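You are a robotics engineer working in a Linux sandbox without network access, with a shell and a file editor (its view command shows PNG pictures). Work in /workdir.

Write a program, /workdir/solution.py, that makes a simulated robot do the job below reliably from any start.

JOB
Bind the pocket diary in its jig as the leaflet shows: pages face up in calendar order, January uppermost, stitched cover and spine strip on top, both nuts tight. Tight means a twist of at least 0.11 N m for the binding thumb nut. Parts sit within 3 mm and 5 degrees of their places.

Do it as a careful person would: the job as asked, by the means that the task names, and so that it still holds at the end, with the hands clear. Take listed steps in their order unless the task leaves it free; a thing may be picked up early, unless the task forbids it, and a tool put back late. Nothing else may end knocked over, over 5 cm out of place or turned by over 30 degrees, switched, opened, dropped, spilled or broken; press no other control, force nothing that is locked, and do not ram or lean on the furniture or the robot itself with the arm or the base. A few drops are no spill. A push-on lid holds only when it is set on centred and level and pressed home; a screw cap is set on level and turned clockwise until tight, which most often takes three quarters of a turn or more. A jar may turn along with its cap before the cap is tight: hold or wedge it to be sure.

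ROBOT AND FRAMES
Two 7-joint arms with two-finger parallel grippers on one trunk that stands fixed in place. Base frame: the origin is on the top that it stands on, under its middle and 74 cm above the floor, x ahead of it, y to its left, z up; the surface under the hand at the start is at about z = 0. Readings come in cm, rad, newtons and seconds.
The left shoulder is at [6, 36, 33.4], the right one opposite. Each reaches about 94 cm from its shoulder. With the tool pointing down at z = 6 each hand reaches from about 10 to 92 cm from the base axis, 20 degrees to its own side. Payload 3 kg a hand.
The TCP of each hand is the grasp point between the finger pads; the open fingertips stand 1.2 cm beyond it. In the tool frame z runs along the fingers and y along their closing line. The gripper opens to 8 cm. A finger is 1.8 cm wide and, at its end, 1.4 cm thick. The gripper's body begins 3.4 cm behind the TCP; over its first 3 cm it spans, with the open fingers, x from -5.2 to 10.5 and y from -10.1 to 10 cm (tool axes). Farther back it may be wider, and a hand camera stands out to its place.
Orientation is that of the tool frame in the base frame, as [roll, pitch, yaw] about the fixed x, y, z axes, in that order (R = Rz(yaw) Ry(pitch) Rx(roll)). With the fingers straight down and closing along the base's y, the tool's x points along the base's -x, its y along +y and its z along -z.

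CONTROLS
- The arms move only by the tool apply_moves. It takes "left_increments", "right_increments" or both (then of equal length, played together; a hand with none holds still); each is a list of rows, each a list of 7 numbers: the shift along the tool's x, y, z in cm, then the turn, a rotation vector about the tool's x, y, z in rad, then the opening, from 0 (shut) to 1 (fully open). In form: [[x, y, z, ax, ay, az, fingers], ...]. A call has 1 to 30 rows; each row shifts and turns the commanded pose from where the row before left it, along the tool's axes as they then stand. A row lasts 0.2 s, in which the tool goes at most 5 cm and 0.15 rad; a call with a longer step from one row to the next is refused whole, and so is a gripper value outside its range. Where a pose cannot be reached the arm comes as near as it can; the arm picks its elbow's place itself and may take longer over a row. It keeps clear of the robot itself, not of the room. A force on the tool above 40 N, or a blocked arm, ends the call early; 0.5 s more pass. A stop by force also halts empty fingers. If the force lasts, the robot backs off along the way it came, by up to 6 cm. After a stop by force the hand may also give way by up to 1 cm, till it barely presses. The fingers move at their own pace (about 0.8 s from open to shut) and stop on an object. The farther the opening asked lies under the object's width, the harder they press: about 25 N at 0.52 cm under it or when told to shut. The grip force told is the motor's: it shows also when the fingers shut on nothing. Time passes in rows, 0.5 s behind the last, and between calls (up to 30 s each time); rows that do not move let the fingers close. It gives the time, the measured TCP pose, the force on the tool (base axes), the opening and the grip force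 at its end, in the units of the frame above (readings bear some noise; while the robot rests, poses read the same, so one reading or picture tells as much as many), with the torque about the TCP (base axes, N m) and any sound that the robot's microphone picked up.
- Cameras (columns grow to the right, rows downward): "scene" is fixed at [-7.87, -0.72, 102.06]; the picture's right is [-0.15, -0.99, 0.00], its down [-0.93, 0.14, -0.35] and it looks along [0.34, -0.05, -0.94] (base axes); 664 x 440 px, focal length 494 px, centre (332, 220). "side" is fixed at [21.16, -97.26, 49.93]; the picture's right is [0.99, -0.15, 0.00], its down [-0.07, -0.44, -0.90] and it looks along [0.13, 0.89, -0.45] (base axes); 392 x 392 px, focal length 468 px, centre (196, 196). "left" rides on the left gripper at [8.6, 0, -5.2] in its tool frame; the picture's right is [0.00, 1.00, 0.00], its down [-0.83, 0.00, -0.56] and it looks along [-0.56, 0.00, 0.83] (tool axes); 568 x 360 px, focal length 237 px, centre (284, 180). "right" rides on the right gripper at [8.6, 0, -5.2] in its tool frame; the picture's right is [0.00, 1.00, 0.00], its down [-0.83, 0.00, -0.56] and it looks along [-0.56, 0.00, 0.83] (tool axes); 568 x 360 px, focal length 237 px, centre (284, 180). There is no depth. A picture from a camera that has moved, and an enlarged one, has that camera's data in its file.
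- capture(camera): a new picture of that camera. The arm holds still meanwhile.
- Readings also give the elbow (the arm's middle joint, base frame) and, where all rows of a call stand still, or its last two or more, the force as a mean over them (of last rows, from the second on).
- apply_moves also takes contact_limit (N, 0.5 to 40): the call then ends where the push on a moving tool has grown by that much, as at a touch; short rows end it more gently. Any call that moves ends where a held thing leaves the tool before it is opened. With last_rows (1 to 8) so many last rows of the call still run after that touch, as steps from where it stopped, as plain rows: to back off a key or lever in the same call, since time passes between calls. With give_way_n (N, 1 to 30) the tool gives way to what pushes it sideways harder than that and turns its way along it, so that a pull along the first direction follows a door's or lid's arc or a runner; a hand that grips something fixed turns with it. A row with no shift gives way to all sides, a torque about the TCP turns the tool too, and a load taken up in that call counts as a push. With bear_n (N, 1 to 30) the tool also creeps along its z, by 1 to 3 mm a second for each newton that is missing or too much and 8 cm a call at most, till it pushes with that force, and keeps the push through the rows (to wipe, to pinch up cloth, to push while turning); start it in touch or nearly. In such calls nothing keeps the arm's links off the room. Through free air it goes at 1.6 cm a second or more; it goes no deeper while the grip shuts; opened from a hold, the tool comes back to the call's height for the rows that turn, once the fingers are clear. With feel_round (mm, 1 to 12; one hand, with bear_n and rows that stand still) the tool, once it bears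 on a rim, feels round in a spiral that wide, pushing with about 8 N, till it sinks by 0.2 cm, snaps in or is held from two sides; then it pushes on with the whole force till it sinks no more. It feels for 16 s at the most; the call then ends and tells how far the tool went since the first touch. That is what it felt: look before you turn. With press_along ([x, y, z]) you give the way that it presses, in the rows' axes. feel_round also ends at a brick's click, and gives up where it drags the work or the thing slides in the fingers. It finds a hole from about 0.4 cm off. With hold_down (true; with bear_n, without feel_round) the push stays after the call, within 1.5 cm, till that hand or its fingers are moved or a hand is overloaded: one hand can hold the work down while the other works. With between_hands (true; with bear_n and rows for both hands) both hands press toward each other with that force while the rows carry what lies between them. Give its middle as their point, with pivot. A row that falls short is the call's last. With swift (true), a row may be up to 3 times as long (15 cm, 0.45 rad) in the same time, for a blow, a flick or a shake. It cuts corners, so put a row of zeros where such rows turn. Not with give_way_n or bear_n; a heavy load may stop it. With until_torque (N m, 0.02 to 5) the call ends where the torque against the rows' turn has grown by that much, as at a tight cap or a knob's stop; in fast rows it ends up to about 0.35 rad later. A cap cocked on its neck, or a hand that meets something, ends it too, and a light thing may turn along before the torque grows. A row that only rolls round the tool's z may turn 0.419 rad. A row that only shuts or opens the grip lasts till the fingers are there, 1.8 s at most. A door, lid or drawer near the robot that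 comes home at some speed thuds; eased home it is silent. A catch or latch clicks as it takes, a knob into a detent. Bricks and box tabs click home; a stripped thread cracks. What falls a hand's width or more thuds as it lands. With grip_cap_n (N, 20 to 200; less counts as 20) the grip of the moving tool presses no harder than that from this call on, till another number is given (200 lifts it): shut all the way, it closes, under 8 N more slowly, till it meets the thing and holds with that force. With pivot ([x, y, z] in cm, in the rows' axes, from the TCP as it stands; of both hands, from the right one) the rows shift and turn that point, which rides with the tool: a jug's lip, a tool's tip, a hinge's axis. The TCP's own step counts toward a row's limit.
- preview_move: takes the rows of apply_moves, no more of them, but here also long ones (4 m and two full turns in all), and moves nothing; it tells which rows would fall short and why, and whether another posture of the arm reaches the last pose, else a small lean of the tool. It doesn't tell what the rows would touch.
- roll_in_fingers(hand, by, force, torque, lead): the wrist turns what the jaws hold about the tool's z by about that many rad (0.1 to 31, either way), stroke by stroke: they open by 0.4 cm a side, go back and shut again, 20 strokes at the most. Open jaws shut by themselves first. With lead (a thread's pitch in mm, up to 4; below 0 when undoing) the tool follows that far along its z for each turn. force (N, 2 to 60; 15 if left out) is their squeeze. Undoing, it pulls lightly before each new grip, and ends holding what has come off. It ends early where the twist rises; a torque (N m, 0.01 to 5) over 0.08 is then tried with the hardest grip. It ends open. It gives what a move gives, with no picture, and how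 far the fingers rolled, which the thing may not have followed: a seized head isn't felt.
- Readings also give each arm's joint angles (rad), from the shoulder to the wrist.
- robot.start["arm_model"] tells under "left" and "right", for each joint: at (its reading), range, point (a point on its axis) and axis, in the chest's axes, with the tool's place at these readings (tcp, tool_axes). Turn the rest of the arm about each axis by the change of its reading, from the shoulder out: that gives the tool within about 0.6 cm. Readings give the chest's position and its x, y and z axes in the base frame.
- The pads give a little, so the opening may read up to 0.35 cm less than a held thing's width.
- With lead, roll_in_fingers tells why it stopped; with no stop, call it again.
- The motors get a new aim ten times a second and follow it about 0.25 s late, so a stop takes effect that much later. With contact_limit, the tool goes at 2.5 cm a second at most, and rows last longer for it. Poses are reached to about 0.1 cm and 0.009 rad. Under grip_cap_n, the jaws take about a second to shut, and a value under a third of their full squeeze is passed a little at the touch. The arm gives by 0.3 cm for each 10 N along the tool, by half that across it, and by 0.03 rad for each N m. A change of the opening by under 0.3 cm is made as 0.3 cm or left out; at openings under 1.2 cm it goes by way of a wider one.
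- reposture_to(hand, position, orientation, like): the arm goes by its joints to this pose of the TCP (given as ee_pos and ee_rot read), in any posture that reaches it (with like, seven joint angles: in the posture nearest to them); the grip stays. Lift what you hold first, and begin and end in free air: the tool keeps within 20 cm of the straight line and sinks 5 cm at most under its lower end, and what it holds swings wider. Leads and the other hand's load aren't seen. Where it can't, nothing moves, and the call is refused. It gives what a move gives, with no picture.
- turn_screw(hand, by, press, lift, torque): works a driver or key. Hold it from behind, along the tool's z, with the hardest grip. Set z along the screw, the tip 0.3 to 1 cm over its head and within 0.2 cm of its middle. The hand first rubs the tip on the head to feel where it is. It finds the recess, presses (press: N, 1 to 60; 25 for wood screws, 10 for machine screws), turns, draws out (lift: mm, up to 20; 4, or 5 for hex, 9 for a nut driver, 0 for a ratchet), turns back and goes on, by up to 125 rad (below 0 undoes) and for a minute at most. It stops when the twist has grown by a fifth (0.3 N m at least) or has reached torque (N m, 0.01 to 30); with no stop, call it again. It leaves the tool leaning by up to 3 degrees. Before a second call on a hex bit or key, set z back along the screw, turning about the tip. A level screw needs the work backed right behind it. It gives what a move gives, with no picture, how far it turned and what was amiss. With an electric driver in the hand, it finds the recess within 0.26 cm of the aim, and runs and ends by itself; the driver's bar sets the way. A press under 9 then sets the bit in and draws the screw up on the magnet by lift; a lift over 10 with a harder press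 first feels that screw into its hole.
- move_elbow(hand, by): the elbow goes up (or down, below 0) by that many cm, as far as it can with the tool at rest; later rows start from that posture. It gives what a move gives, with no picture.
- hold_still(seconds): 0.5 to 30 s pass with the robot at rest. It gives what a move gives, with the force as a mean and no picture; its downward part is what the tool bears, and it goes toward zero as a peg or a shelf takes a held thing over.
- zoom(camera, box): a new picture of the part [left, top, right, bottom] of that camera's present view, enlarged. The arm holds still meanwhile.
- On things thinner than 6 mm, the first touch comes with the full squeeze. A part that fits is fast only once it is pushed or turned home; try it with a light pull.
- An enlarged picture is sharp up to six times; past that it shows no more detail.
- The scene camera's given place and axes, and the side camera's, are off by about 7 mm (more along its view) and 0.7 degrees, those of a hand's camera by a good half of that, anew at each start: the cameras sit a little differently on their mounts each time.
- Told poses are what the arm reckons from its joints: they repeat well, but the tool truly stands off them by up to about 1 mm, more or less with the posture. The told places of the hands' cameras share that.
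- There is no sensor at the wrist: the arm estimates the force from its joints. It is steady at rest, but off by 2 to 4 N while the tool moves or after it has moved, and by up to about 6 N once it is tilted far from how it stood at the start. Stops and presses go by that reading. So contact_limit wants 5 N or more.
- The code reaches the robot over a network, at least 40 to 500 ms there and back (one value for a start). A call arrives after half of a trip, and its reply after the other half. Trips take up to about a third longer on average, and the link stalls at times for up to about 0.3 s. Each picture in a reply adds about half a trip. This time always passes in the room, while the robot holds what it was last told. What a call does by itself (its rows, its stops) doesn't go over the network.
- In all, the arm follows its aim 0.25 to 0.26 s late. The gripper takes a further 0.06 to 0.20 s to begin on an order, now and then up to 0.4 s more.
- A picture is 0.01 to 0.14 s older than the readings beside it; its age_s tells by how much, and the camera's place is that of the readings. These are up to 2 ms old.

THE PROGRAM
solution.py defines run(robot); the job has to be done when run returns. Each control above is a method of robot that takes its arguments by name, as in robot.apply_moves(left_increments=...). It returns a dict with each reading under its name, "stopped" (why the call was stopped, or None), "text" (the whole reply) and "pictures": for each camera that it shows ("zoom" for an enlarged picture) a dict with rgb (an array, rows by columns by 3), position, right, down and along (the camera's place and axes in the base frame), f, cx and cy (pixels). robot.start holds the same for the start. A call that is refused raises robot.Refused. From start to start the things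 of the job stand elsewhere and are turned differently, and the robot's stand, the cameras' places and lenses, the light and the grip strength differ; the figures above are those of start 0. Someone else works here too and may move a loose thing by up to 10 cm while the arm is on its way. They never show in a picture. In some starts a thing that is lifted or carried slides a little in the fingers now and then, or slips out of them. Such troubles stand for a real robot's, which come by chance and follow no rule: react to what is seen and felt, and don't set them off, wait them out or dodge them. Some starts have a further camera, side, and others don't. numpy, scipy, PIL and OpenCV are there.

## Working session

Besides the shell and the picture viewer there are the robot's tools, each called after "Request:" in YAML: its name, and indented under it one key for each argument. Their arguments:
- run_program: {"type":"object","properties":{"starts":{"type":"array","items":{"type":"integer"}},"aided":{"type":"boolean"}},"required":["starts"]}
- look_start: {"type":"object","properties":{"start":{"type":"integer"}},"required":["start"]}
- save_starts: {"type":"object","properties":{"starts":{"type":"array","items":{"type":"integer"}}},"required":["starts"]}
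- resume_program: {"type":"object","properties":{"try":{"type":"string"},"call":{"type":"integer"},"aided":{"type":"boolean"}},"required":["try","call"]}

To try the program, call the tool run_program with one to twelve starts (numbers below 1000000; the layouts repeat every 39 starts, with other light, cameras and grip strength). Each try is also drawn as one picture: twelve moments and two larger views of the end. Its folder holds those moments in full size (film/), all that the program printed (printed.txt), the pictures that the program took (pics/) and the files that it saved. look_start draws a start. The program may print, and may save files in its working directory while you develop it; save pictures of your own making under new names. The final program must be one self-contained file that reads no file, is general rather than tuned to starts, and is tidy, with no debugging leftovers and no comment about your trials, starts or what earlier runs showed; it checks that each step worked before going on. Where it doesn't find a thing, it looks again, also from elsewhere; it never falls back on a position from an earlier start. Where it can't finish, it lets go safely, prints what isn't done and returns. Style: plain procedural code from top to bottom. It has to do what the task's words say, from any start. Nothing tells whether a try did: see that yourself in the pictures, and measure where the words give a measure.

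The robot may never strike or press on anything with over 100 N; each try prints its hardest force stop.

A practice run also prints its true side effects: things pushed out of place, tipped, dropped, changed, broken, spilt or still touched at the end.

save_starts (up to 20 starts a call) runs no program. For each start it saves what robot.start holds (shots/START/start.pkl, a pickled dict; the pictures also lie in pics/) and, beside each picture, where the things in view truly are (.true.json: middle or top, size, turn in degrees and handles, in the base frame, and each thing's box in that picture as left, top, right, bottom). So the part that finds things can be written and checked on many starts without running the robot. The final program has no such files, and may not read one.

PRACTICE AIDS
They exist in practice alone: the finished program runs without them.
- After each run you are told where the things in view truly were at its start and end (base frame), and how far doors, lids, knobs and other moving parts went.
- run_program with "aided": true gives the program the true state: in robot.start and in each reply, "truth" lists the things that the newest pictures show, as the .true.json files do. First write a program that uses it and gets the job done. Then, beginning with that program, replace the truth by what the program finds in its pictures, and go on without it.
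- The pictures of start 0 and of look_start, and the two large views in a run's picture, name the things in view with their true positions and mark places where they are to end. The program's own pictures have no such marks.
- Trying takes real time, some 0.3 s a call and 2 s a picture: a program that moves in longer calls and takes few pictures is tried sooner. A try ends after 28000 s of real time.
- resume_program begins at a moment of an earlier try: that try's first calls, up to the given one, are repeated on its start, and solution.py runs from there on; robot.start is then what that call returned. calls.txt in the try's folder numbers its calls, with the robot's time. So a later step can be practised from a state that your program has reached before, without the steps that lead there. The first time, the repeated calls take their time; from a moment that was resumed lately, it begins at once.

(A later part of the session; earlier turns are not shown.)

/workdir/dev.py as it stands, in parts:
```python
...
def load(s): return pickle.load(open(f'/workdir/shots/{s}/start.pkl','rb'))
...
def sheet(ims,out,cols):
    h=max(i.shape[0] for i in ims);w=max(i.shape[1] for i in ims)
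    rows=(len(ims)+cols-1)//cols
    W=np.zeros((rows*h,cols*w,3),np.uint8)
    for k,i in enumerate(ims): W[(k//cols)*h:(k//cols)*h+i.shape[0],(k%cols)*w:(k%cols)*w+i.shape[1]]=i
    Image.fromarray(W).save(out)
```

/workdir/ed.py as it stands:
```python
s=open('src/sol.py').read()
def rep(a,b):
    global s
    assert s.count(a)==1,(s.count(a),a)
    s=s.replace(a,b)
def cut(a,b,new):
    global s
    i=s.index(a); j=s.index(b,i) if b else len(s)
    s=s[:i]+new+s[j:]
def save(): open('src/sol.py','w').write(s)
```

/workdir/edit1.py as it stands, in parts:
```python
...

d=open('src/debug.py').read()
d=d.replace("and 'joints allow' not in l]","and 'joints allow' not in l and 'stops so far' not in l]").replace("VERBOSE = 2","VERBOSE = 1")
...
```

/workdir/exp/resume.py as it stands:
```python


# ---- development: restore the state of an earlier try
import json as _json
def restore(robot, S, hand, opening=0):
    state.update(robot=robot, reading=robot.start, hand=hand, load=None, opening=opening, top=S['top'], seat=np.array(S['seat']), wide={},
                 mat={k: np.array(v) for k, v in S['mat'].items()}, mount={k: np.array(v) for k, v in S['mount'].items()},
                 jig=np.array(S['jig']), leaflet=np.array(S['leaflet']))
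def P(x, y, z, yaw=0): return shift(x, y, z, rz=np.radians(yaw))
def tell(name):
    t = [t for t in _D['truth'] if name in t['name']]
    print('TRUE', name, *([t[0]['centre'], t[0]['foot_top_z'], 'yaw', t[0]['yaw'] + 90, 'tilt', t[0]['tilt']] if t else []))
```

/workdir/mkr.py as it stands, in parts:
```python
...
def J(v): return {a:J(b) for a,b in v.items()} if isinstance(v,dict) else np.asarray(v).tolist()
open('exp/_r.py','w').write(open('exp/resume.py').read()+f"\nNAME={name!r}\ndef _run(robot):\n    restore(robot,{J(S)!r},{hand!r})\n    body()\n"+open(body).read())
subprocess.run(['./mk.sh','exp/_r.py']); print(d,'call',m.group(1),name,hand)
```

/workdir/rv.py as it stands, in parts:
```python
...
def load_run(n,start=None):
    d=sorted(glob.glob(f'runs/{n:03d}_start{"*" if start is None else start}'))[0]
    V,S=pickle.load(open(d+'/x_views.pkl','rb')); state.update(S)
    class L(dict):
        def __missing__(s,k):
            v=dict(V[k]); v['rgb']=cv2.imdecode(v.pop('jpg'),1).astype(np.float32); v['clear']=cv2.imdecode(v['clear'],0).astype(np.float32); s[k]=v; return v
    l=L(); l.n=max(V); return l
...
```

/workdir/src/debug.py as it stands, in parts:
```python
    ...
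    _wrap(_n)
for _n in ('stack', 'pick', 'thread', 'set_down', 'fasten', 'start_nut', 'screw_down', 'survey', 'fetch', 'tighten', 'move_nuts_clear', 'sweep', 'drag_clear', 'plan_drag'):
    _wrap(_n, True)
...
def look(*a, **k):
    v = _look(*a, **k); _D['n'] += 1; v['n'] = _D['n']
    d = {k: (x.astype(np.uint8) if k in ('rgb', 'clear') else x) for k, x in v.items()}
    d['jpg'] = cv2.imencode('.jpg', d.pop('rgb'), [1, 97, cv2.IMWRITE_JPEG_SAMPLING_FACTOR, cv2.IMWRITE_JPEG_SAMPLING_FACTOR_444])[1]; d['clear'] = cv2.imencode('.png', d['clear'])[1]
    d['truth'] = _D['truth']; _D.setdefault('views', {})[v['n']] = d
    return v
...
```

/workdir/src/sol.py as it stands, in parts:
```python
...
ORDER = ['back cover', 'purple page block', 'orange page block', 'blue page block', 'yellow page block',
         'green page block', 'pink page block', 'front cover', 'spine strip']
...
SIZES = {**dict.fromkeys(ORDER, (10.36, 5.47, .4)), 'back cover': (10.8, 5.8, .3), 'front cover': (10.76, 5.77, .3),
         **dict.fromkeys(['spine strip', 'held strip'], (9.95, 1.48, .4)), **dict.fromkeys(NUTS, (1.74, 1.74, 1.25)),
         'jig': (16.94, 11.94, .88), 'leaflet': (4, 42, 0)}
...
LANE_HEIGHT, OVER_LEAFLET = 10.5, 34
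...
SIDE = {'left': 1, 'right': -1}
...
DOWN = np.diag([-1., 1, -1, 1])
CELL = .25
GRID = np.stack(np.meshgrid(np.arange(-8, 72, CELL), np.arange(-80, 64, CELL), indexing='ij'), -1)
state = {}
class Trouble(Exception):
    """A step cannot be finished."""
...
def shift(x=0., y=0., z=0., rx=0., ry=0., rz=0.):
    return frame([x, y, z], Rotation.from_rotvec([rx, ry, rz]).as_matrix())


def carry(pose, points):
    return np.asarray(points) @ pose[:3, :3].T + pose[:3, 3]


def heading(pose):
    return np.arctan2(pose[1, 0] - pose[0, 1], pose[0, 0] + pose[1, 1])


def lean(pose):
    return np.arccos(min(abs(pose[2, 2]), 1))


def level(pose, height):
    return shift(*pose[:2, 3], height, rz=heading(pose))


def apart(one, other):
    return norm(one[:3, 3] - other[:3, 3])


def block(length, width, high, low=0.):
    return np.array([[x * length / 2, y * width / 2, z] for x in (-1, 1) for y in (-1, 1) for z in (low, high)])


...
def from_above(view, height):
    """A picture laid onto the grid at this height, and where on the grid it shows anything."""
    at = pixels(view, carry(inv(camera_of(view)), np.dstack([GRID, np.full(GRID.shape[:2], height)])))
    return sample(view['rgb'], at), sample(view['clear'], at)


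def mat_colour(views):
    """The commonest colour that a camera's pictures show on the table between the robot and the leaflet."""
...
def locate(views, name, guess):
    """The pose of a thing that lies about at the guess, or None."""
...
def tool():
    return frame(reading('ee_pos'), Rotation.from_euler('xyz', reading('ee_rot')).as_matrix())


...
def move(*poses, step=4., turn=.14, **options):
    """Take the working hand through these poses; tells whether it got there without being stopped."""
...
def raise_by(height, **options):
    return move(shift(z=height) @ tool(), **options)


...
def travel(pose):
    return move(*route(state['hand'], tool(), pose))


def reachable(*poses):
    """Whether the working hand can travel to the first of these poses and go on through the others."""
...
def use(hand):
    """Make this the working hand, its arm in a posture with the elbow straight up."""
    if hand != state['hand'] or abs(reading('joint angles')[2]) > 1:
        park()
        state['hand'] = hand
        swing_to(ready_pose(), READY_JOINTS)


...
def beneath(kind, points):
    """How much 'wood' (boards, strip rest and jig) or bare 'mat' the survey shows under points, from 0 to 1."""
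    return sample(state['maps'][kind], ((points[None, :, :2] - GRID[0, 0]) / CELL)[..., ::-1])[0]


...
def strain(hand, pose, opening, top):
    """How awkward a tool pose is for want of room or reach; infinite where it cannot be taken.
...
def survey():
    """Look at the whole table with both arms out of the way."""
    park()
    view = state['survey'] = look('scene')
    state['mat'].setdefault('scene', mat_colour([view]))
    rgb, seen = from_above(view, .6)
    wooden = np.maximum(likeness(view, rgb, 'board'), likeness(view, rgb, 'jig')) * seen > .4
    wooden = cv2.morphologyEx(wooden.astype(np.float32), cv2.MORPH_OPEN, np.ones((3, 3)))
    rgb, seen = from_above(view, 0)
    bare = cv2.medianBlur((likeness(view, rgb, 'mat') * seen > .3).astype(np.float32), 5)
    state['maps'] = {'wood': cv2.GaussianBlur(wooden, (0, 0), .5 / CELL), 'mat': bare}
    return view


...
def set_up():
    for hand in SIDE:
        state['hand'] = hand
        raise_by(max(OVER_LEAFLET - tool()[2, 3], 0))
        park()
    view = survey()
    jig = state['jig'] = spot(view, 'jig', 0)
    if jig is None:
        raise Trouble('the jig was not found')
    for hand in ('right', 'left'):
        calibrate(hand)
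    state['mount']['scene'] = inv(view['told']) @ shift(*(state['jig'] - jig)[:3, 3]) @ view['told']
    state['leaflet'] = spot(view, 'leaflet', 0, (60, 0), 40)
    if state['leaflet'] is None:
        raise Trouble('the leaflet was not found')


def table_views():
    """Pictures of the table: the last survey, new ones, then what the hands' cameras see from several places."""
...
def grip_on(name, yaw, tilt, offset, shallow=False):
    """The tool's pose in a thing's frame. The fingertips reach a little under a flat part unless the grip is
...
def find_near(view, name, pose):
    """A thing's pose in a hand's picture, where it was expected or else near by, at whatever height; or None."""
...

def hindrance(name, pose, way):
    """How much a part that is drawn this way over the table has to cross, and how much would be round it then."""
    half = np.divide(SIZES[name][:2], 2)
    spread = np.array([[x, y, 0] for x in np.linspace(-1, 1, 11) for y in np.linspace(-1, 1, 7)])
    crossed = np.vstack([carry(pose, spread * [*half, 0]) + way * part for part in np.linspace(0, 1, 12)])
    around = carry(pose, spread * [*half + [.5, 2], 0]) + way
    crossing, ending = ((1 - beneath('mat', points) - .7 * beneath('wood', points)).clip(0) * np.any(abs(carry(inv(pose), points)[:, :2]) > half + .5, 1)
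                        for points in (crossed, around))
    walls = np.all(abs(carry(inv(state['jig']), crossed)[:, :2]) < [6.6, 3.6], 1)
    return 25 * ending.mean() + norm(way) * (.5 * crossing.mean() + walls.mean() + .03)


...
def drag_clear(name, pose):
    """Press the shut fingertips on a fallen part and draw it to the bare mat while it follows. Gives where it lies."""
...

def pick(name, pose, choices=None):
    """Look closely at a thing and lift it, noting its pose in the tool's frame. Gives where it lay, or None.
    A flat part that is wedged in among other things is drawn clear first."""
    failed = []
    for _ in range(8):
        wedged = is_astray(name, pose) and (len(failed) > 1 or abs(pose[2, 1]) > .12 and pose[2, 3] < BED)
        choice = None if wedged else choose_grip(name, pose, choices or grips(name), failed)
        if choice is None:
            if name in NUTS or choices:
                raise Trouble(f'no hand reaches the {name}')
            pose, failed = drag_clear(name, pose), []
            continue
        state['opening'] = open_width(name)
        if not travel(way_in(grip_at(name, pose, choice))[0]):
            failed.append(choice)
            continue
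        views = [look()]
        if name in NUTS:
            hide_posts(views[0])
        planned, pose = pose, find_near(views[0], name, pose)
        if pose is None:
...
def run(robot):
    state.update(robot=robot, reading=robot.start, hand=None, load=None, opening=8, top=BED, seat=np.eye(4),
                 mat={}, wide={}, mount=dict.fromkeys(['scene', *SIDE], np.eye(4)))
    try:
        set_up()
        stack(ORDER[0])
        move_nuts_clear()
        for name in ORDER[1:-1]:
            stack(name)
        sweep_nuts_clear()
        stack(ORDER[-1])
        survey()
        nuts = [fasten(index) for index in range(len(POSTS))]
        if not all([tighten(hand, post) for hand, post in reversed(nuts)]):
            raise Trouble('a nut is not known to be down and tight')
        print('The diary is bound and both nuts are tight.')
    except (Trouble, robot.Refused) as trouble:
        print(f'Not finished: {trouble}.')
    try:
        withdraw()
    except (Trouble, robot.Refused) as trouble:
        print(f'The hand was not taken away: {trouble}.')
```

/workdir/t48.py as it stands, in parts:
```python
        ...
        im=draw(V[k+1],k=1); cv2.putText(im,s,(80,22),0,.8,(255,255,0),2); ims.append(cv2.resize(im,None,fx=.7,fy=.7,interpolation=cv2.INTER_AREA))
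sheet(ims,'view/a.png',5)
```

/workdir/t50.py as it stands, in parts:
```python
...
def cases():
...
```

```bash
cd /workdir && python3 - <<'EOF'
exec(open('ed.py').read())
cut("def hindrance(","def pick(",'''def pushes(name, pose):
    """The ways to push a fallen part: where the fingertips start, with x along the push, and how far they go."""
    for side, skew, aside in product(range(4), np.radians(range(-20, 21, 5)), np.arange(-2, 2.1, .5)):
        behind = SIZES[name][side % 2] / 2 + 2
        for far in range(5, 24, 3):
            yield level(pose, 0) @ shift(rz=side * np.pi / 2) @ shift(-behind, aside, rz=skew), far


def hindrance(name, pose, start, far):
    """How much lies in the way of a push, for the fingertips and for the part, and round the part at its end."""
    way, half = start[:3, 0] * far, np.divide(SIZES[name][:2], 2)
    spread = np.array([[x, y, 0] for x in np.linspace(-1, 1, 11) for y in np.linspace(-1, 1, 7)])
    fingertips = carry(start, spread * [far / 2 + 1.4, 1.2, 0]) + way / 2
    crossed = np.vstack([carry(pose, spread * [*half, 0]) + way * share for share in np.linspace(0, 1, 8)])
    around = carry(pose, spread * [*half + [0, 2], 0]) + way
    taken = [1 - beneath('free', points).mean() for points in (fingertips, crossed, around)]
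    askew = abs(carry(inv(start), pose[:3, 3])[1])
    return np.dot(taken, [3 * far, .4 * far, 12]) + .03 * far + .6 * askew


def plan_push(name, pose):
    """Take up a hand that has room to push a fallen part to the bare mat. Gives its first and its last pose."""
    for start, far in sorted(pushes(name, pose), key=lambda push: hindrance(name, pose, *push))[:60]:
        plans = []
        for hand, yaw, tilt in product(SIDE, np.radians([0, 90, 180, 270]), np.radians([0, -12, 15, -20, 28])):
            grip = grip_on(name, yaw, tilt, 0, True)
            poses = [start @ shift(x, 0, .1) @ grip for x in np.linspace(0, far, 6)]
            plans.append((max(strain(hand, at, 0, state['top']) for at in poses) + 2 * abs(tilt), hand, poses))
        for cost, hand, poses in sorted(plans, key=lambda plan: plan[0])[:4]:
            if cost < 2:
                use(hand)
                if reachable(shift(z=8) @ poses[0], *poses, shift(z=8) @ poses[-1]):
                    return poses[0], poses[-1]
    raise Trouble(f'no hand reaches the {name}')


def push_clear(name, pose):
    """Push a fallen part to the bare mat with the shut fingertips. Gives where it lies then, or None."""
    start, end = plan_push(name, pose)
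    state['opening'] = 0
    if travel(shift(z=8) @ start) and move(shift(z=3) @ start, contact_limit=8):
        if not move(start, step=.3, contact_limit=5):
            raise_by(.15)
        move(shift(*(end - start)[:3, 3]) @ tool(), step=.5, contact_limit=7)
        pose = shift(*(tool() - start)[:2, 3]) @ pose
        move(shift(*(start - end)[:3, 3] * .5 / apart(start, end)) @ tool())
    raise_by(LANE_HEIGHT + 3 - tool()[2, 3])
    return find_near(look(), name, level(pose, 0))


''')
rep("""            pose, failed = drag_clear(name, pose), []
            continue
""","""            pose, failed = push_clear(name, pose), []
            if pose is None:
                return None
            continue
""")
rep("is drawn clear first","is pushed clear first")
rep("""    state['maps'] = {'wood': cv2.GaussianBlur(wooden, (0, 0), .5 / CELL), 'mat': bare}
""","""    state['maps'].update(wood=cv2.GaussianBlur(wooden, (0, 0), .5 / CELL), mat=bare)
""")
rep("""        raise Trouble('the leaflet was not found')
""","""        raise Trouble('the leaflet was not found')
    map_table(view)
    state['maps']['free'] = state['maps']['mat']
""")
rep("""    state['mat'].setdefault('scene', mat_colour([view]))
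    rgb, seen = from_above(view, .6)
""","""    state['mat'].setdefault('scene', mat_colour([view]))
    map_table(view)
    return view


def map_table(view):
    rgb, seen = from_above(view, .6)
""")
rep("""mat=bare)
    return view
""","""mat=bare)
""")
rep("mat={}, wide={},","mat={}, maps={}, wide={},")
save()
s=open('src/debug.py').read()
rep("'drag_clear', 'plan_drag'","'push_clear', 'plan_push'")
open('src/debug.py','w').write(s)
s=open('exp/resume.py').read()
rep("wide={},","wide={}, maps={},")
s+='''
def first_map(path):
    V = _pickle.load(open(path, 'rb'))[0]; v = dict(V[1])
    v['rgb'] = cv2.imdecode(v.pop('jpg'), 1).astype(np.float32); v['clear'] = np.ones(v['rgb'].shape[:2], np.float32)
    map_table(v); state['maps']['free'] = state['maps']['mat']
'''
open('exp/resume.py','w').write(s)
EOF
cat > t51.py <<'EOF'
from t50 import *
import t50
ims=[];seen=set()
for s,name,v,v2,guess,t in cases():
    if (s,name) in seen or t['tilt']<5 or t['tilt']>60 or t['centre'][2]>4: continue
    seen.add((s,name))
    V=load_run(59 if s==229 else 60,s); v1=V[1]; v1['clear'][3:-3,3:-3]=1
    state['maps']={}; map_table(v1); state['maps']['free']=state['maps']['mat']
    k=ORDER.index(name); state['top']=2.6+(0 if k==0 else .3+.4*(k-1))
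    p=locate([v],name,guess)
    if p is None: continue
    t50.use=lambda h: state.update(hand=h); t50.reachable=lambda *a: True
    t0=time.time()
    try: a,b=plan_push(name,p)
    except Trouble: print(s,'none'); continue
    print(s,name[:6],t['tilt'],state['hand'],a[:3,3].round(1),b[:3,3].round(1),'yaw %.0f tilt %.0f'%(np.degrees(heading(a@DOWN)),np.degrees(lean(a))),'%.1fs'%(time.time()-t0))
    rgb=from_above(v1,0)[0]*(.6+.4*state['maps']['free'][...,None]); im=cv2.resize(rgb.astype(np.uint8),None,fx=2,fy=2)
    px=lambda q:(((np.atleast_2d(q)[:,:2]-GRID[0,0])/CELL)[:,::-1]*2).astype(np.int32)
    cv2.polylines(im,[cv2.convexHull(px(carry(p,block(*SIZES[name]))))],True,(255,0,0),1)
    cv2.polylines(im,[cv2.convexHull(px(carry(p,block(*SIZES[name]))+(b-a)[:3,3]))],True,(0,255,255),1)
    cv2.line(im,tuple(px(a[:3,3])[0].tolist()),tuple(px(b[:3,3])[0].tolist()),(255,255,0),2)
    c=px(p[:3,3])[0]; im=im[64:560,c[0]-190:c[0]+190][::-1,::-1].copy(); cv2.putText(im,str(s),(5,22),0,.8,(255,255,0),2); ims.append(im)
sheet(ims,'view/a.png',5)
EOF
python3 t51.py
```

```text
233 back c 21 left [42.6  9.8  1.3] [19.7  7.8  1.3] yaw 5 tilt 0 1.6s
234 orange 8 left [35.5  8.1  1.4] [21.7  5.5  1.4] yaw -80 tilt 0 1.5s
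235 back c 6 left [41.2 -4.3  1.4] [24.3 -6.1  1.4] yaw -174 tilt 0 1.4s
236 orange 21 right [28.5 19.5  1.4] [29.7 14.7  1.4] yaw -76 tilt 0 1.5s
237 purple 26 left [28.3 -8.1  1.4] [28.  -3.1  1.4] yaw 93 tilt 0 1.9s
242 purple 42 left [37.1 -2.9  1.4] [32.3 -1.3  1.4] yaw -109 tilt 0 1.6s
243 purple 16 left [37.2 -2.8  1.4] [23.2 -2.8  1.4] yaw -90 tilt 0 1.6s
244 purple 5 left [ 33.1 -12.3   1.5] [31.5 -7.6  1.5] yaw -71 tilt 15 1.5s
244 yellow 14 left [22.1  2.2  1.3] [38.8  5.4  1.3] yaw -79 tilt 0 1.5s
```

View /workdir/view/a.png

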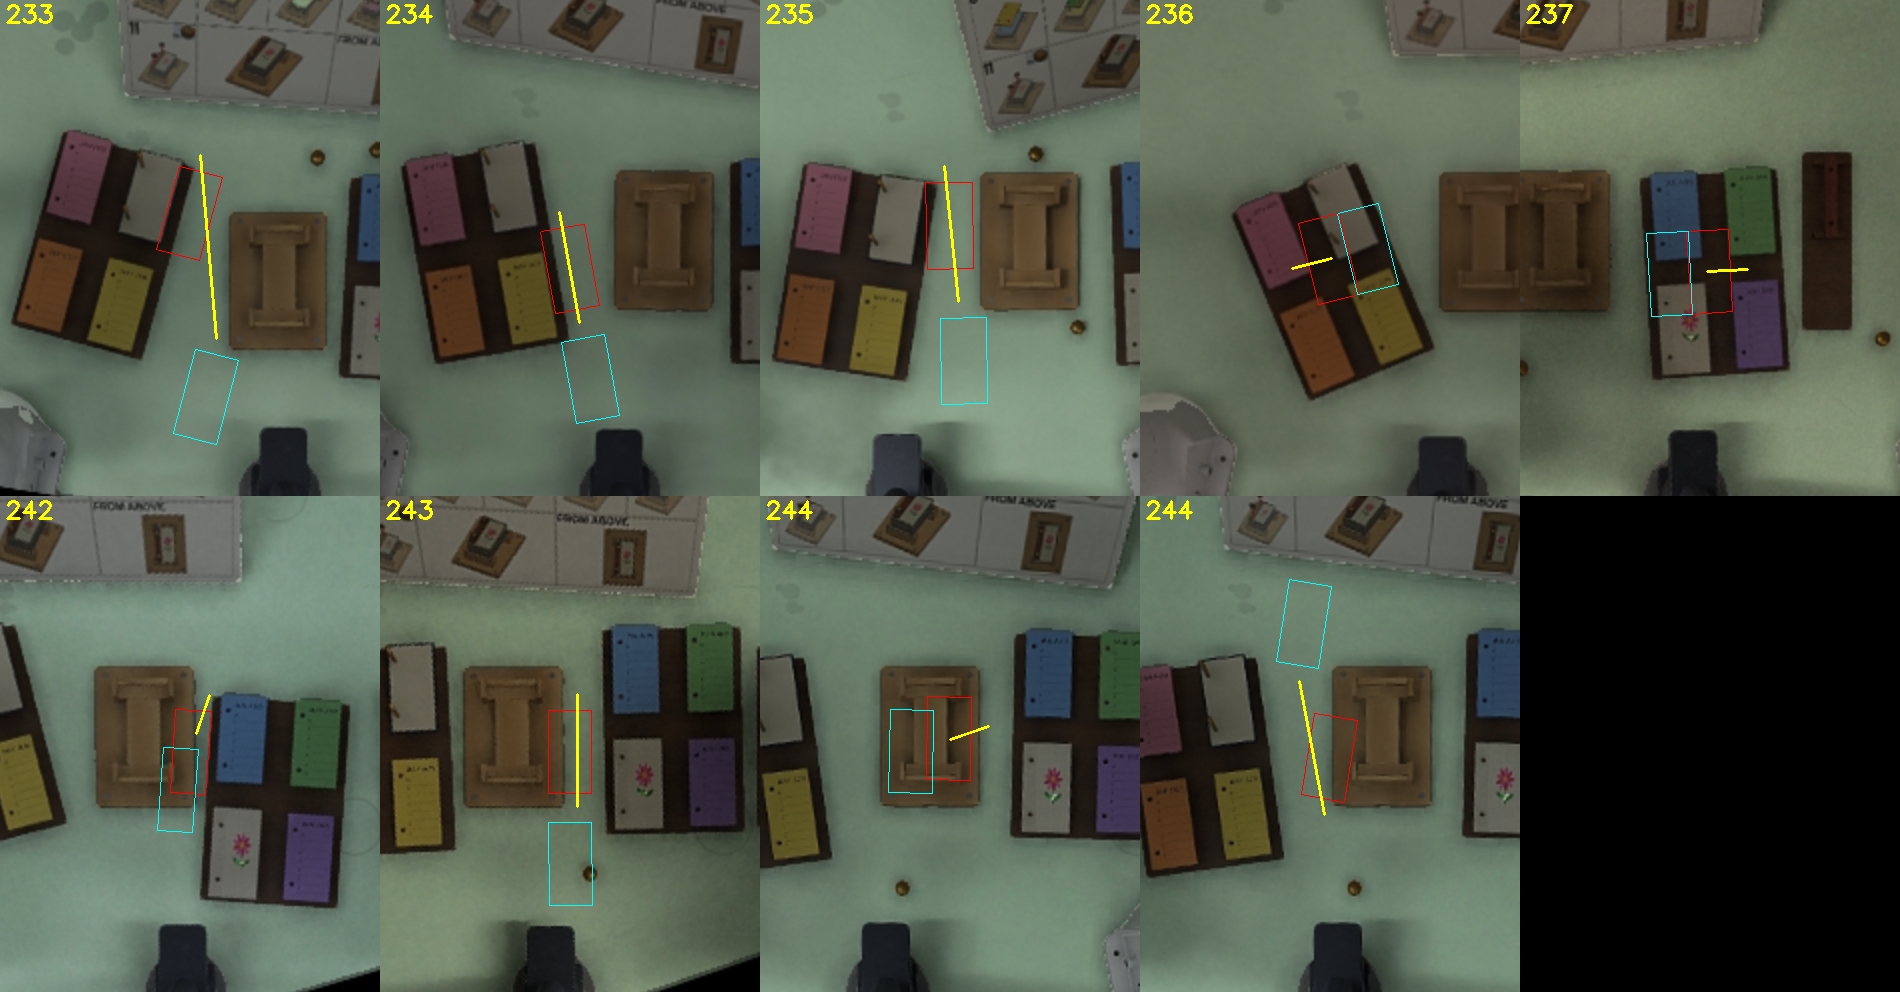

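```bash
cd /workdir && wc -l src/sol.py && sed -n 1,420p src/sol.py
```

```text
1176 src/sol.py
"""Bind the pocket diary: stack covers, page blocks and spine strip on the posts in the jig, then tighten both nuts.

Lengths are in cm, angles in rad, poses are 4 x 4 matrices. A thing's own frame has its origin under its middle,
x along its length and the holes or posts toward +y.
"""
from itertools import product

import cv2
import numpy as np
from numpy.linalg import inv, norm
from scipy.ndimage import uniform_filter1d
from scipy.spatial.transform import Rotation

ORDER = ['back cover', 'purple page block', 'orange page block', 'blue page block', 'yellow page block',
         'green page block', 'pink page block', 'front cover', 'spine strip']
NUTS = ['nut', 'propped nut', 'lying nut', 'upturned nut']
SIZES = {**dict.fromkeys(ORDER, (10.36, 5.47, .4)), 'back cover': (10.8, 5.8, .3), 'front cover': (10.76, 5.77, .3),
         **dict.fromkeys(['spine strip', 'held strip'], (9.95, 1.48, .4)), **dict.fromkeys(NUTS, (1.74, 1.74, 1.25)),
         'jig': (16.94, 11.94, .88), 'leaflet': (4, 42, 0)}
LIES_AT = {**dict.fromkeys(ORDER, 2), 'spine strip': 1.6, **dict.fromkeys(NUTS, 0)}
# Colours relative to the table mat, as log(RB/GG), log(R/B) and log brightness, then their tolerances.
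COLOURS = {
    'mat': (0, 0, -.2, .16, .16, 1.2),
    'jig': (.12, .68, -.1, .18, .22, .8),
    'screw': (.24, .02, .1, .2, .23, 1.2),
    'board': (.32, .48, -.7, .15, .3, 1),
    'leaflet': (.24, .08, .2, .12, .13, .7),
    'back cover': (.21, .17, .2, .15, .16, .7),
    'purple page block': (.94, -.22, -.15, .3, .25, 1),
    'orange page block': (.16, 1.08, -.15, .2, .28, 1),
    'blue page block': (.25, -.65, -.1, .24, .28, 1),
    'yellow page block': (-.46, .98, -.05, .26, .29, 1),
    'green page block': (-.52, .06, -.1, .23, .22, 1),
    'pink page block': (.91, .27, 0, .25, .22, 1),
    'front cover': (.21, .15, .2, .15, .16, .7),
    'spine strip': (.55, .66, -.65, .14, .38, 1),
    'held strip': (.47, .68, -.8, .22, .38, 1),
    **dict.fromkeys(NUTS, (-.28, 1.12, -.4, .42, .55, 1.4))}
POSTS = np.array([[3.3, 1.9, 0], [-3.3, 1.9, 0]])
BED, WALL_TOP, POST_TIP, STACK_TOP = 2.6, 3.5, 6.8, 6.0
LANE_HEIGHT, OVER_LEAFLET = 10.5, 34
STROKE, TIGHT = 4.4, .125
TILTS = [0, 15, 28, 40, 48, 54, 58, -12, -20, -28]
SIDE = {'left': 1, 'right': -1}
BASES = {'left': np.array([6, 36]), 'right': np.array([6, -36])}
READY_JOINTS = [0, -.45, 0, 2.7, 0, .9, 0]
PARKED_JOINTS = [.9, .15, -2.5, 2.15, .1, 1.1, 0]
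DOWN = np.diag([-1., 1, -1, 1])
CELL = .25
GRID = np.stack(np.meshgrid(np.arange(-8, 72, CELL), np.arange(-80, 64, CELL), indexing='ij'), -1)

state = {}


class Trouble(Exception):
    """A step cannot be finished."""


# ---------------------------------------------------------------- geometry

def frame(position, rotation):
    pose = np.eye(4)
    pose[:3, :3], pose[:3, 3] = rotation, position
    return pose


def shift(x=0., y=0., z=0., rx=0., ry=0., rz=0.):
    return frame([x, y, z], Rotation.from_rotvec([rx, ry, rz]).as_matrix())


def carry(pose, points):
    return np.asarray(points) @ pose[:3, :3].T + pose[:3, 3]


def heading(pose):
    return np.arctan2(pose[1, 0] - pose[0, 1], pose[0, 0] + pose[1, 1])


def lean(pose):
    return np.arccos(min(abs(pose[2, 2]), 1))


def level(pose, height):
    return shift(*pose[:2, 3], height, rz=heading(pose))


def apart(one, other):
    return norm(one[:3, 3] - other[:3, 3])


def block(length, width, high, low=0.):
    return np.array([[x * length / 2, y * width / 2, z] for x in (-1, 1) for y in (-1, 1) for z in (low, high)])


def lathe(profile, x=0., y=0.):
    turn = np.linspace(0, 2 * np.pi, 32, endpoint=False)
    return np.vstack([np.c_[x + r * np.cos(turn), y + r * np.sin(turn), np.full(32, z)] for r, z in profile])


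def model_of(name):
    """The convex solids, each with its colour, whose outlines show a thing in a picture."""
    if name == 'jig':
        screws = [(lathe([(.35, 1), (.35, 1.1)], x, y), 'screw') for x in (-7.4, 7.4) for y in (-4.8, 4.8)]
        return [(block(*SIZES[name]), name)] + screws
    if name in NUTS:
        rests = {'lying nut': shift(.6, 0, .87, ry=-np.pi / 2), 'upturned nut': shift(z=1.25, rx=np.pi)}
        profile = [(.74, 0), (.87, .14), (.87, .92), (.8, 1), (.6, 1.14), (.3, 1.23), (.01, 1.25)]
        return [(carry(rests.get(name, np.eye(4)), lathe(profile)), name)]
    if name in ('post', 'posts'):
        profile = [(.25, state['top']), (.25, POST_TIP - .25), (.18, POST_TIP - .07), (.01, POST_TIP)]
        return [(lathe(profile, x, y), 'nut') for x, y, _ in (POSTS if name == 'posts' else [(0, 0, 0)])]
    if name == 'back cover':
        return [(block(10.3, 5.3, .3, .3), name)]
    return [(block(*SIZES[name]), name)]


# ---------------------------------------------------------------- pictures

def pixels(view, points):
    """Array indices (column, row) of points given in the camera's frame."""
    return points[..., :2] / np.maximum(points[..., 2:], .5) * view['f'] + view['centre']


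def sample(image, at):
    return cv2.remap(image, at[..., 0].astype(np.float32), at[..., 1].astype(np.float32), cv2.INTER_LINEAR)


def chroma(rgb):
    return np.log(rgb + 4) @ np.float32([[1, 1, 1 / 3], [-2, 0, 1 / 3], [1, -1, 1 / 3]])


def likeness(view, rgb, colour):
    tone = np.array(COLOURS[colour])
    return 1 / (1 + (((chroma(rgb) - state['mat'][view['name']] - tone[:3]) / tone[3:]) ** 2).sum(-1) ** 2)


def is_rosy(view, rgb):
    """Which colours are as pink as the flower that tells the front cover from the back cover."""
    return chroma(rgb)[..., 0] - state['mat'][view['name']][0] > .7


def camera_of(view):
    return view['told'] @ state['mount'][view['name']]


def colours_at(view, pose, points):
    """What a picture shows at rows of points that are given in a thing's frame."""
    return sample(view['rgb'], pixels(view, carry(inv(camera_of(view)) @ pose, points)))


def shades(view, pose, points):
    return colours_at(view, pose, points).mean(2)


def hide(view, solid, pose):
    """Leave the part of a picture that a solid covers out of all later searches."""
    corners = pixels(view, carry(inv(camera_of(view)) @ pose, solid))
    cv2.fillConvexPoly(view['clear'], cv2.convexHull(corners.astype(np.int32)), 0)


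def look(name=None, zoom_on=None, times=2):
    """Take a picture, by default with the working hand, and if asked enlarged around a point."""
    name = name or state['hand']
    if zoom_on is None:
        picture = state['robot'].capture(camera=name)['pictures'][name]
    else:
        wide = state['wide'][name]
        size = 2 * wide['centre'] + 1
        half = size / 2 / times
        moved = wide['tool'] @ inv(tool()) if name in SIDE else np.eye(4)
        middle = pixels(wide, carry(inv(camera_of(wide)) @ moved, zoom_on)).clip(half, size - half)
        box = np.r_[middle - half, middle + half].astype(int).tolist()
        picture = state['robot'].zoom(camera=name, box=box)['pictures']['zoom']
    axes = Rotation.from_matrix(np.transpose([picture['right'], picture['down'], picture['along']]))
    view = {'name': name, 'rgb': picture['rgb'].astype(np.float32),
            'f': picture['f'], 'centre': np.array([picture['cx'], picture['cy']]) - .5,
            'told': frame(picture['position'], axes.as_matrix()),
            'clear': np.zeros(picture['rgb'].shape[:2], np.float32)}
    view['clear'][3:-3, 3:-3] = 1
    if name in SIDE:
        view['tool'] = tool()
        pad = block(2, 1.6, 1.25, -1) + [0, .8, 0]
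        shank = np.array([[x, y, z] for x in (-1.1, 1.1) for y, z in [(.7, -.8), (1.7, 1), (3.5, -3.4), (2, -3.4)]])
        for solid in (pad, shank):
            for side in (-1, 1):
                hide(view, (solid + [0, width() / 2 - .15, 0]) * [1, side, 1], view['tool'])
    if zoom_on is None:
        state['wide'][name] = view
    return view


def from_above(view, height):
    """A picture laid onto the grid at this height, and where on the grid it shows anything."""
    at = pixels(view, carry(inv(camera_of(view)), np.dstack([GRID, np.full(GRID.shape[:2], height)])))
    return sample(view['rgb'], at), sample(view['clear'], at)


def mat_colour(views):
    """The commonest colour that a camera's pictures show on the table between the robot and the leaflet."""
    work = np.all(abs(GRID - [30, 0]) < [20, 45], 2)
    laid = [from_above(view, 0) for view in views]
    tones = np.vstack([chroma(cv2.blur(rgb, (3, 3)))[work & (seen > .99)] for rgb, seen in laid])
    counts, a, b = np.histogram2d(tones[:, 0], tones[:, 1], 200, [[-1.3, .7], [-1, 1]])
    i, j = np.unravel_index(cv2.GaussianBlur(counts, (0, 0), 2).argmax(), counts.shape)
    return np.median(tones[np.hypot(tones[:, 0] - a[i], tones[:, 1] - b[j]) < .07], 0)


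def spot(view, name, height, near=(0, -5), within=77):
    """The pose at which a thing's colour and size match a picture best, or None if they match nowhere."""
    rgb, seen = from_above(view, height + SIZES[name][2] / 2)
    match = likeness(view, rgb, name) * seen
    if name == 'back cover':
        match -= 20 * is_rosy(view, rgb) * seen
    half = np.array(SIZES[name][:2]) / 2
    reach = int(norm(half + 1) / CELL)
    offsets = np.dstack(np.mgrid[-reach:reach + 1, -reach:reach + 1]) * CELL
    allowed = norm(GRID - near, axis=2) < within
    best, pose = .25, None
    for yaw in np.radians([0] if name in NUTS else range(-30, 31, 2) if name == 'leaflet' else range(-90, 90, 6)):
        turned = offsets @ shift(rz=yaw)[:2, :2]
        outside = norm(offsets, axis=2) - half[0] if name in NUTS else (abs(turned) - half).max(2)
        inner = outside < -.1
        ring = (outside > .4) & (outside < 1) & (name != 'leaflet' or turned[..., 0] < 0)
        scores = cv2.filter2D(match, -1, inner / inner.sum()) - 2 * cv2.filter2D(match.clip(0), -1, ring / ring.sum())
        cell = np.unravel_index((scores * allowed).argmax(), scores.shape)
        if scores[cell] * allowed[cell] > best:
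            best, pose = scores[cell], shift(*GRID[cell], height, rz=yaw)
    return pose


def outline(view, solid, to_camera):
    """Points along the silhouette of a convex solid, with their pixels and outward normals."""
    corners = pixels(view, carry(to_camera, solid))
    hull = cv2.convexHull(corners.astype(np.float32), returnPoints=False)[:, 0]
    hull = np.r_[hull, hull[0]]
    sides = np.diff(corners[hull], axis=0)
    lengths = norm(sides, axis=1) + 1e-9
    along = np.r_[0, np.cumsum(lengths)]
    steps = np.linspace(0, along[-1], int(np.clip(along[-1] / 5, 12, 200)), endpoint=False)
    points = np.stack([np.interp(steps, along, c) for c in solid[hull].T], 1)
    normals = (sides[:, ::-1] * [1, -1] / lengths[:, None])[np.searchsorted(along, steps, 'right') - 1]
    return points, pixels(view, carry(to_camera, points)), normals


def find_edges(view, solid, colour, to_camera, reach):
    """Search across a solid's expected outline for the step from its colour to another."""
    points, at, normals = outline(view, solid, to_camera)
    clear = sample(view['clear'], at[None])[0] > .99
    points, at, normals = points[clear], at[clear], normals[clear]
    if not clear.any():
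        return points, at, normals, np.zeros(0)
    steps = np.arange(-reach - 5, reach + 5.1, .5)
    line = at[:, None] + steps[:, None] * normals[:, None]
    rgb = np.mean([sample(view['rgb'], line + k * normals[:, None, ::-1] * [1, -1]) for k in (-2, -1, 0, 1, 2)], 0)
    slope = norm(np.gradient(uniform_filter1d(rgb, 3, axis=1), axis=1), axis=2)
    inside = likeness(view, uniform_filter1d(rgb, 4, axis=1), colour)
    drop = np.clip(np.roll(inside, 6, 1) - np.roll(inside, -6, 1), 0, 1)
    peak = (slope >= np.roll(slope, 1, 1)) & (slope >= np.roll(slope, -1, 1)) & (abs(steps) <= reach)
    score = drop * np.sqrt(slope) * peak * (sample(view['clear'], line) > .99)
    row, best = np.arange(len(at)), score.argmax(1)
    before, top, after = (slope[row, np.clip(best + k, 0, len(steps) - 1)] for k in (-1, 0, 1))
    offset = steps[best] + .25 * np.clip((after - before) / (2 * top - before - after + 1e-6), -1, 1)
    weight = (score[row, best] > 0) * np.clip(drop[row, best] / .4, 0, 1) ** 2
    return points, at + offset[:, None] * normals, normals, weight


def fit(views, name, place, slack, reaches):
    """Find the numbers x, each about as large as its slack, with which place(x, view) lays a thing's
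    outlines on the pictures. Also gives the share of those outlines that the pictures confirm."""
    slack = np.maximum(slack, 1e-6)
    x = np.zeros(len(slack))
    for reach in reaches:
        found = [[find_edges(v, *solid, place(x, v), reach) for solid in model_of(name)] for v in views]
        edges = [[np.concatenate(column) for column in zip(*solids)] for solids in found]
        weight = np.concatenate([e[3] for e in edges])

        def misfit(x):
            return np.concatenate([((pixels(v, carry(place(x, v), points)) - at) * normals).sum(1)
                                   for v, (points, at, normals, _) in zip(views, edges)])

        for scale in (1, .5, .3, .2, .2):
            miss = misfit(x)
            slopes = np.stack([misfit(x + d) - miss for d in np.diag(slack) * 1e-3], 1) * 1e3
            trust = weight / (1 + (miss / (scale * reach)) ** 2) ** 2 / (.2 * reach + .9) ** 2
            curvature = slopes.T * trust @ slopes + np.eye(len(x))
            x = x - slack * np.linalg.solve(curvature, slopes.T @ (trust * miss) + x / slack)
    return x, np.sum(weight * (abs(misfit(x)) < 1.5)) / max(len(weight), 12)


def refine(views, name, pose, slack, reaches=(20, 10, 5, 3)):
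    """A thing's pose fitted to pictures, with slack along and about its own axes, and the share confirmed."""
    x, share = fit(views, name, lambda x, view: inv(camera_of(view)) @ pose @ shift(*x), slack, reaches)
    return pose @ shift(*x), share


def locate(views, name, guess):
    """The pose of a thing that lies about at the guess, or None."""
    tilt = 0 if name in NUTS else .1
    pose, share = refine(views, name, guess, (1, 1, 1 if len(views) > 1 or tilt else 0, tilt, tilt, .1))
    if share < .75 and name in ORDER[:-1]:
        ray = camera_of(views[0])[:3, 3] - guess[:3, 3]
        others = [shift(*ray * nearer) @ guess @ shift(rx=roll) for nearer in (0, .12) for roll in (-.6, 0, .6)]
        fits = [refine(views, name, other, (1, 1, 1, .2, .2, .1), (40, 20, 10, 5, 3)) for other in others]
        pose, _ = max([(pose, share + .1), *fits], key=lambda fitted: fitted[1])
    for height in (LIES_AT[name], 0):
        if abs(pose[2, 3] - height) < (.2 if name in ORDER[:-1] else .3) and lean(pose) < (.25 if name == 'spine strip' else .06):
            pose, _ = refine(views, name, level(pose, height), (.3, .3, 0, 0, 0, .03), (5, 3))
    if refine(views[-1:], name, pose, np.zeros(6), (3,))[1] < .35:
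        return None
    middle = np.dstack(np.meshgrid(np.linspace(-3, 3, 30), np.linspace(-1.5, 1.5, 15), .3))
    if name == 'back cover' and is_rosy(views[0], colours_at(views[0], pose, middle)).mean() > .04:
        return None
    if name in ORDER[:-1]:
        holes = lathe([(.08, SIZES[name][2]), (.2, SIZES[name][2])])[None] + POSTS[:, None]
        if shades(views[0], pose, holes * [1, -1, 1]).mean() < .85 * shades(views[0], pose, holes).mean():
            pose = pose @ shift(rz=np.pi)
    return pose


# ---------------------------------------------------------------- moving

def call(control, **arguments):
    state['reading'] = getattr(state['robot'], control)(**arguments)
    return state['reading']


def play(rows, **options):
    return call('apply_moves', **{f"{state['hand']}_increments": rows}, **options)


def reading(name):
    return state['reading'][f"{state['hand']}_{name}"]


def tool():
    return frame(reading('ee_pos'), Rotation.from_euler('xyz', reading('ee_rot')).as_matrix())


def width():
    return reading('width')


def rows_through(poses, step, turn):
    rows = []
    for start, end in zip(poses, poses[1:]):
        twist = Rotation.from_matrix(start[:3, :3].T @ end[:3, :3]).as_rotvec()
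        count = int(max(apart(start, end) / step, norm(twist) / turn)) + 1
        for k in range(count):
            axes = start[:3, :3] @ Rotation.from_rotvec(twist * k / count).as_matrix()
            rows.append([*axes.T @ (end[:3, 3] - start[:3, 3]) / count, *twist / count, state['opening'] / 8])
    return np.array(rows).tolist()


def move(*poses, step=4., turn=.14, **options):
    """Take the working hand through these poses; tells whether it got there without being stopped."""
    rows = rows_through([tool(), *poses], step, turn)
    for first in range(0, len(rows), 30):
        reply = play(rows[first:first + 30], **options)
        if reply['stopped'] or 'out of reach' in reply['text']:
            return False
    return True


def raise_by(height, **options):
    return move(shift(z=height) @ tool(), **options)


def fingers(opening):
    state['opening'] = opening
    play([[0, 0, 0, 0, 0, 0, opening / 8]])


def middle_yaw(hand, pose):
    """The upright tool's yaw at this place with the wrist in the middle of its range."""
    out = pose[:2, 3] - BASES[hand]
    return np.arctan2(out[1], out[0]) - SIDE[hand] * np.pi / 4


def stance(hand, pose):
    """A tool pose as position, yaw within the wrist's range, and lean."""
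    middle = middle_yaw(hand, pose)
    yaw = middle + (heading(pose @ DOWN) - middle + np.pi) % (2 * np.pi) - np.pi
    return np.r_[pose[:3, 3], yaw, Rotation.from_matrix((shift(rz=-yaw) @ pose @ DOWN)[:3, :3]).as_rotvec()[:2]]


def in_lane(x, y, z, yaw, roll=0., pitch=0.):
    """The nearest tool pose in the free lane between the robot and the leaflet, above all the work."""
    least = max(28, *[base[0] + np.sqrt(max(31 ** 2 - (y - base[1]) ** 2, 0)) for base in BASES.values()])
    return shift(np.clip(x, least, 41), y, max(z, LANE_HEIGHT), rz=yaw) @ shift(rx=roll, ry=pitch) @ DOWN


def route(hand, start, end):
    first, last = stance(hand, start), stance(hand, end)
    count = int(max(abs(last[1] - first[1]) / 14, abs(last[3] - first[3]) / 1.2)) + 2
    return [in_lane(*between) for between in np.linspace(first, last, count)] + [end]


def travel(pose):
    return move(*route(state['hand'], tool(), pose))


def reachable(*poses):
    """Whether the working hand can travel to the first of these poses and go on through the others."""
    hand = state['hand']
    rows = rows_through([tool(), *route(hand, tool(), poses[0]), *poses[1:]], 100, 3)
    try:
        return 'every row is in reach' in state['robot'].preview_move(**{f'{hand}_increments': rows})['text']
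    except state['robot'].Refused:
        return False


def swing_to(pose, joints):
    reply = call('reposture_to', hand=state['hand'], position=pose[:3, 3].tolist(), like=joints,
                 orientation=Rotation.from_matrix(pose[:3, :3]).as_euler('xyz').tolist())
    if reply['stopped']:
        raise Trouble(f"the {state['hand']} arm was stopped")


def ready_pose():
    return shift(40, 36 * SIDE[state['hand']], 20) @ DOWN
```

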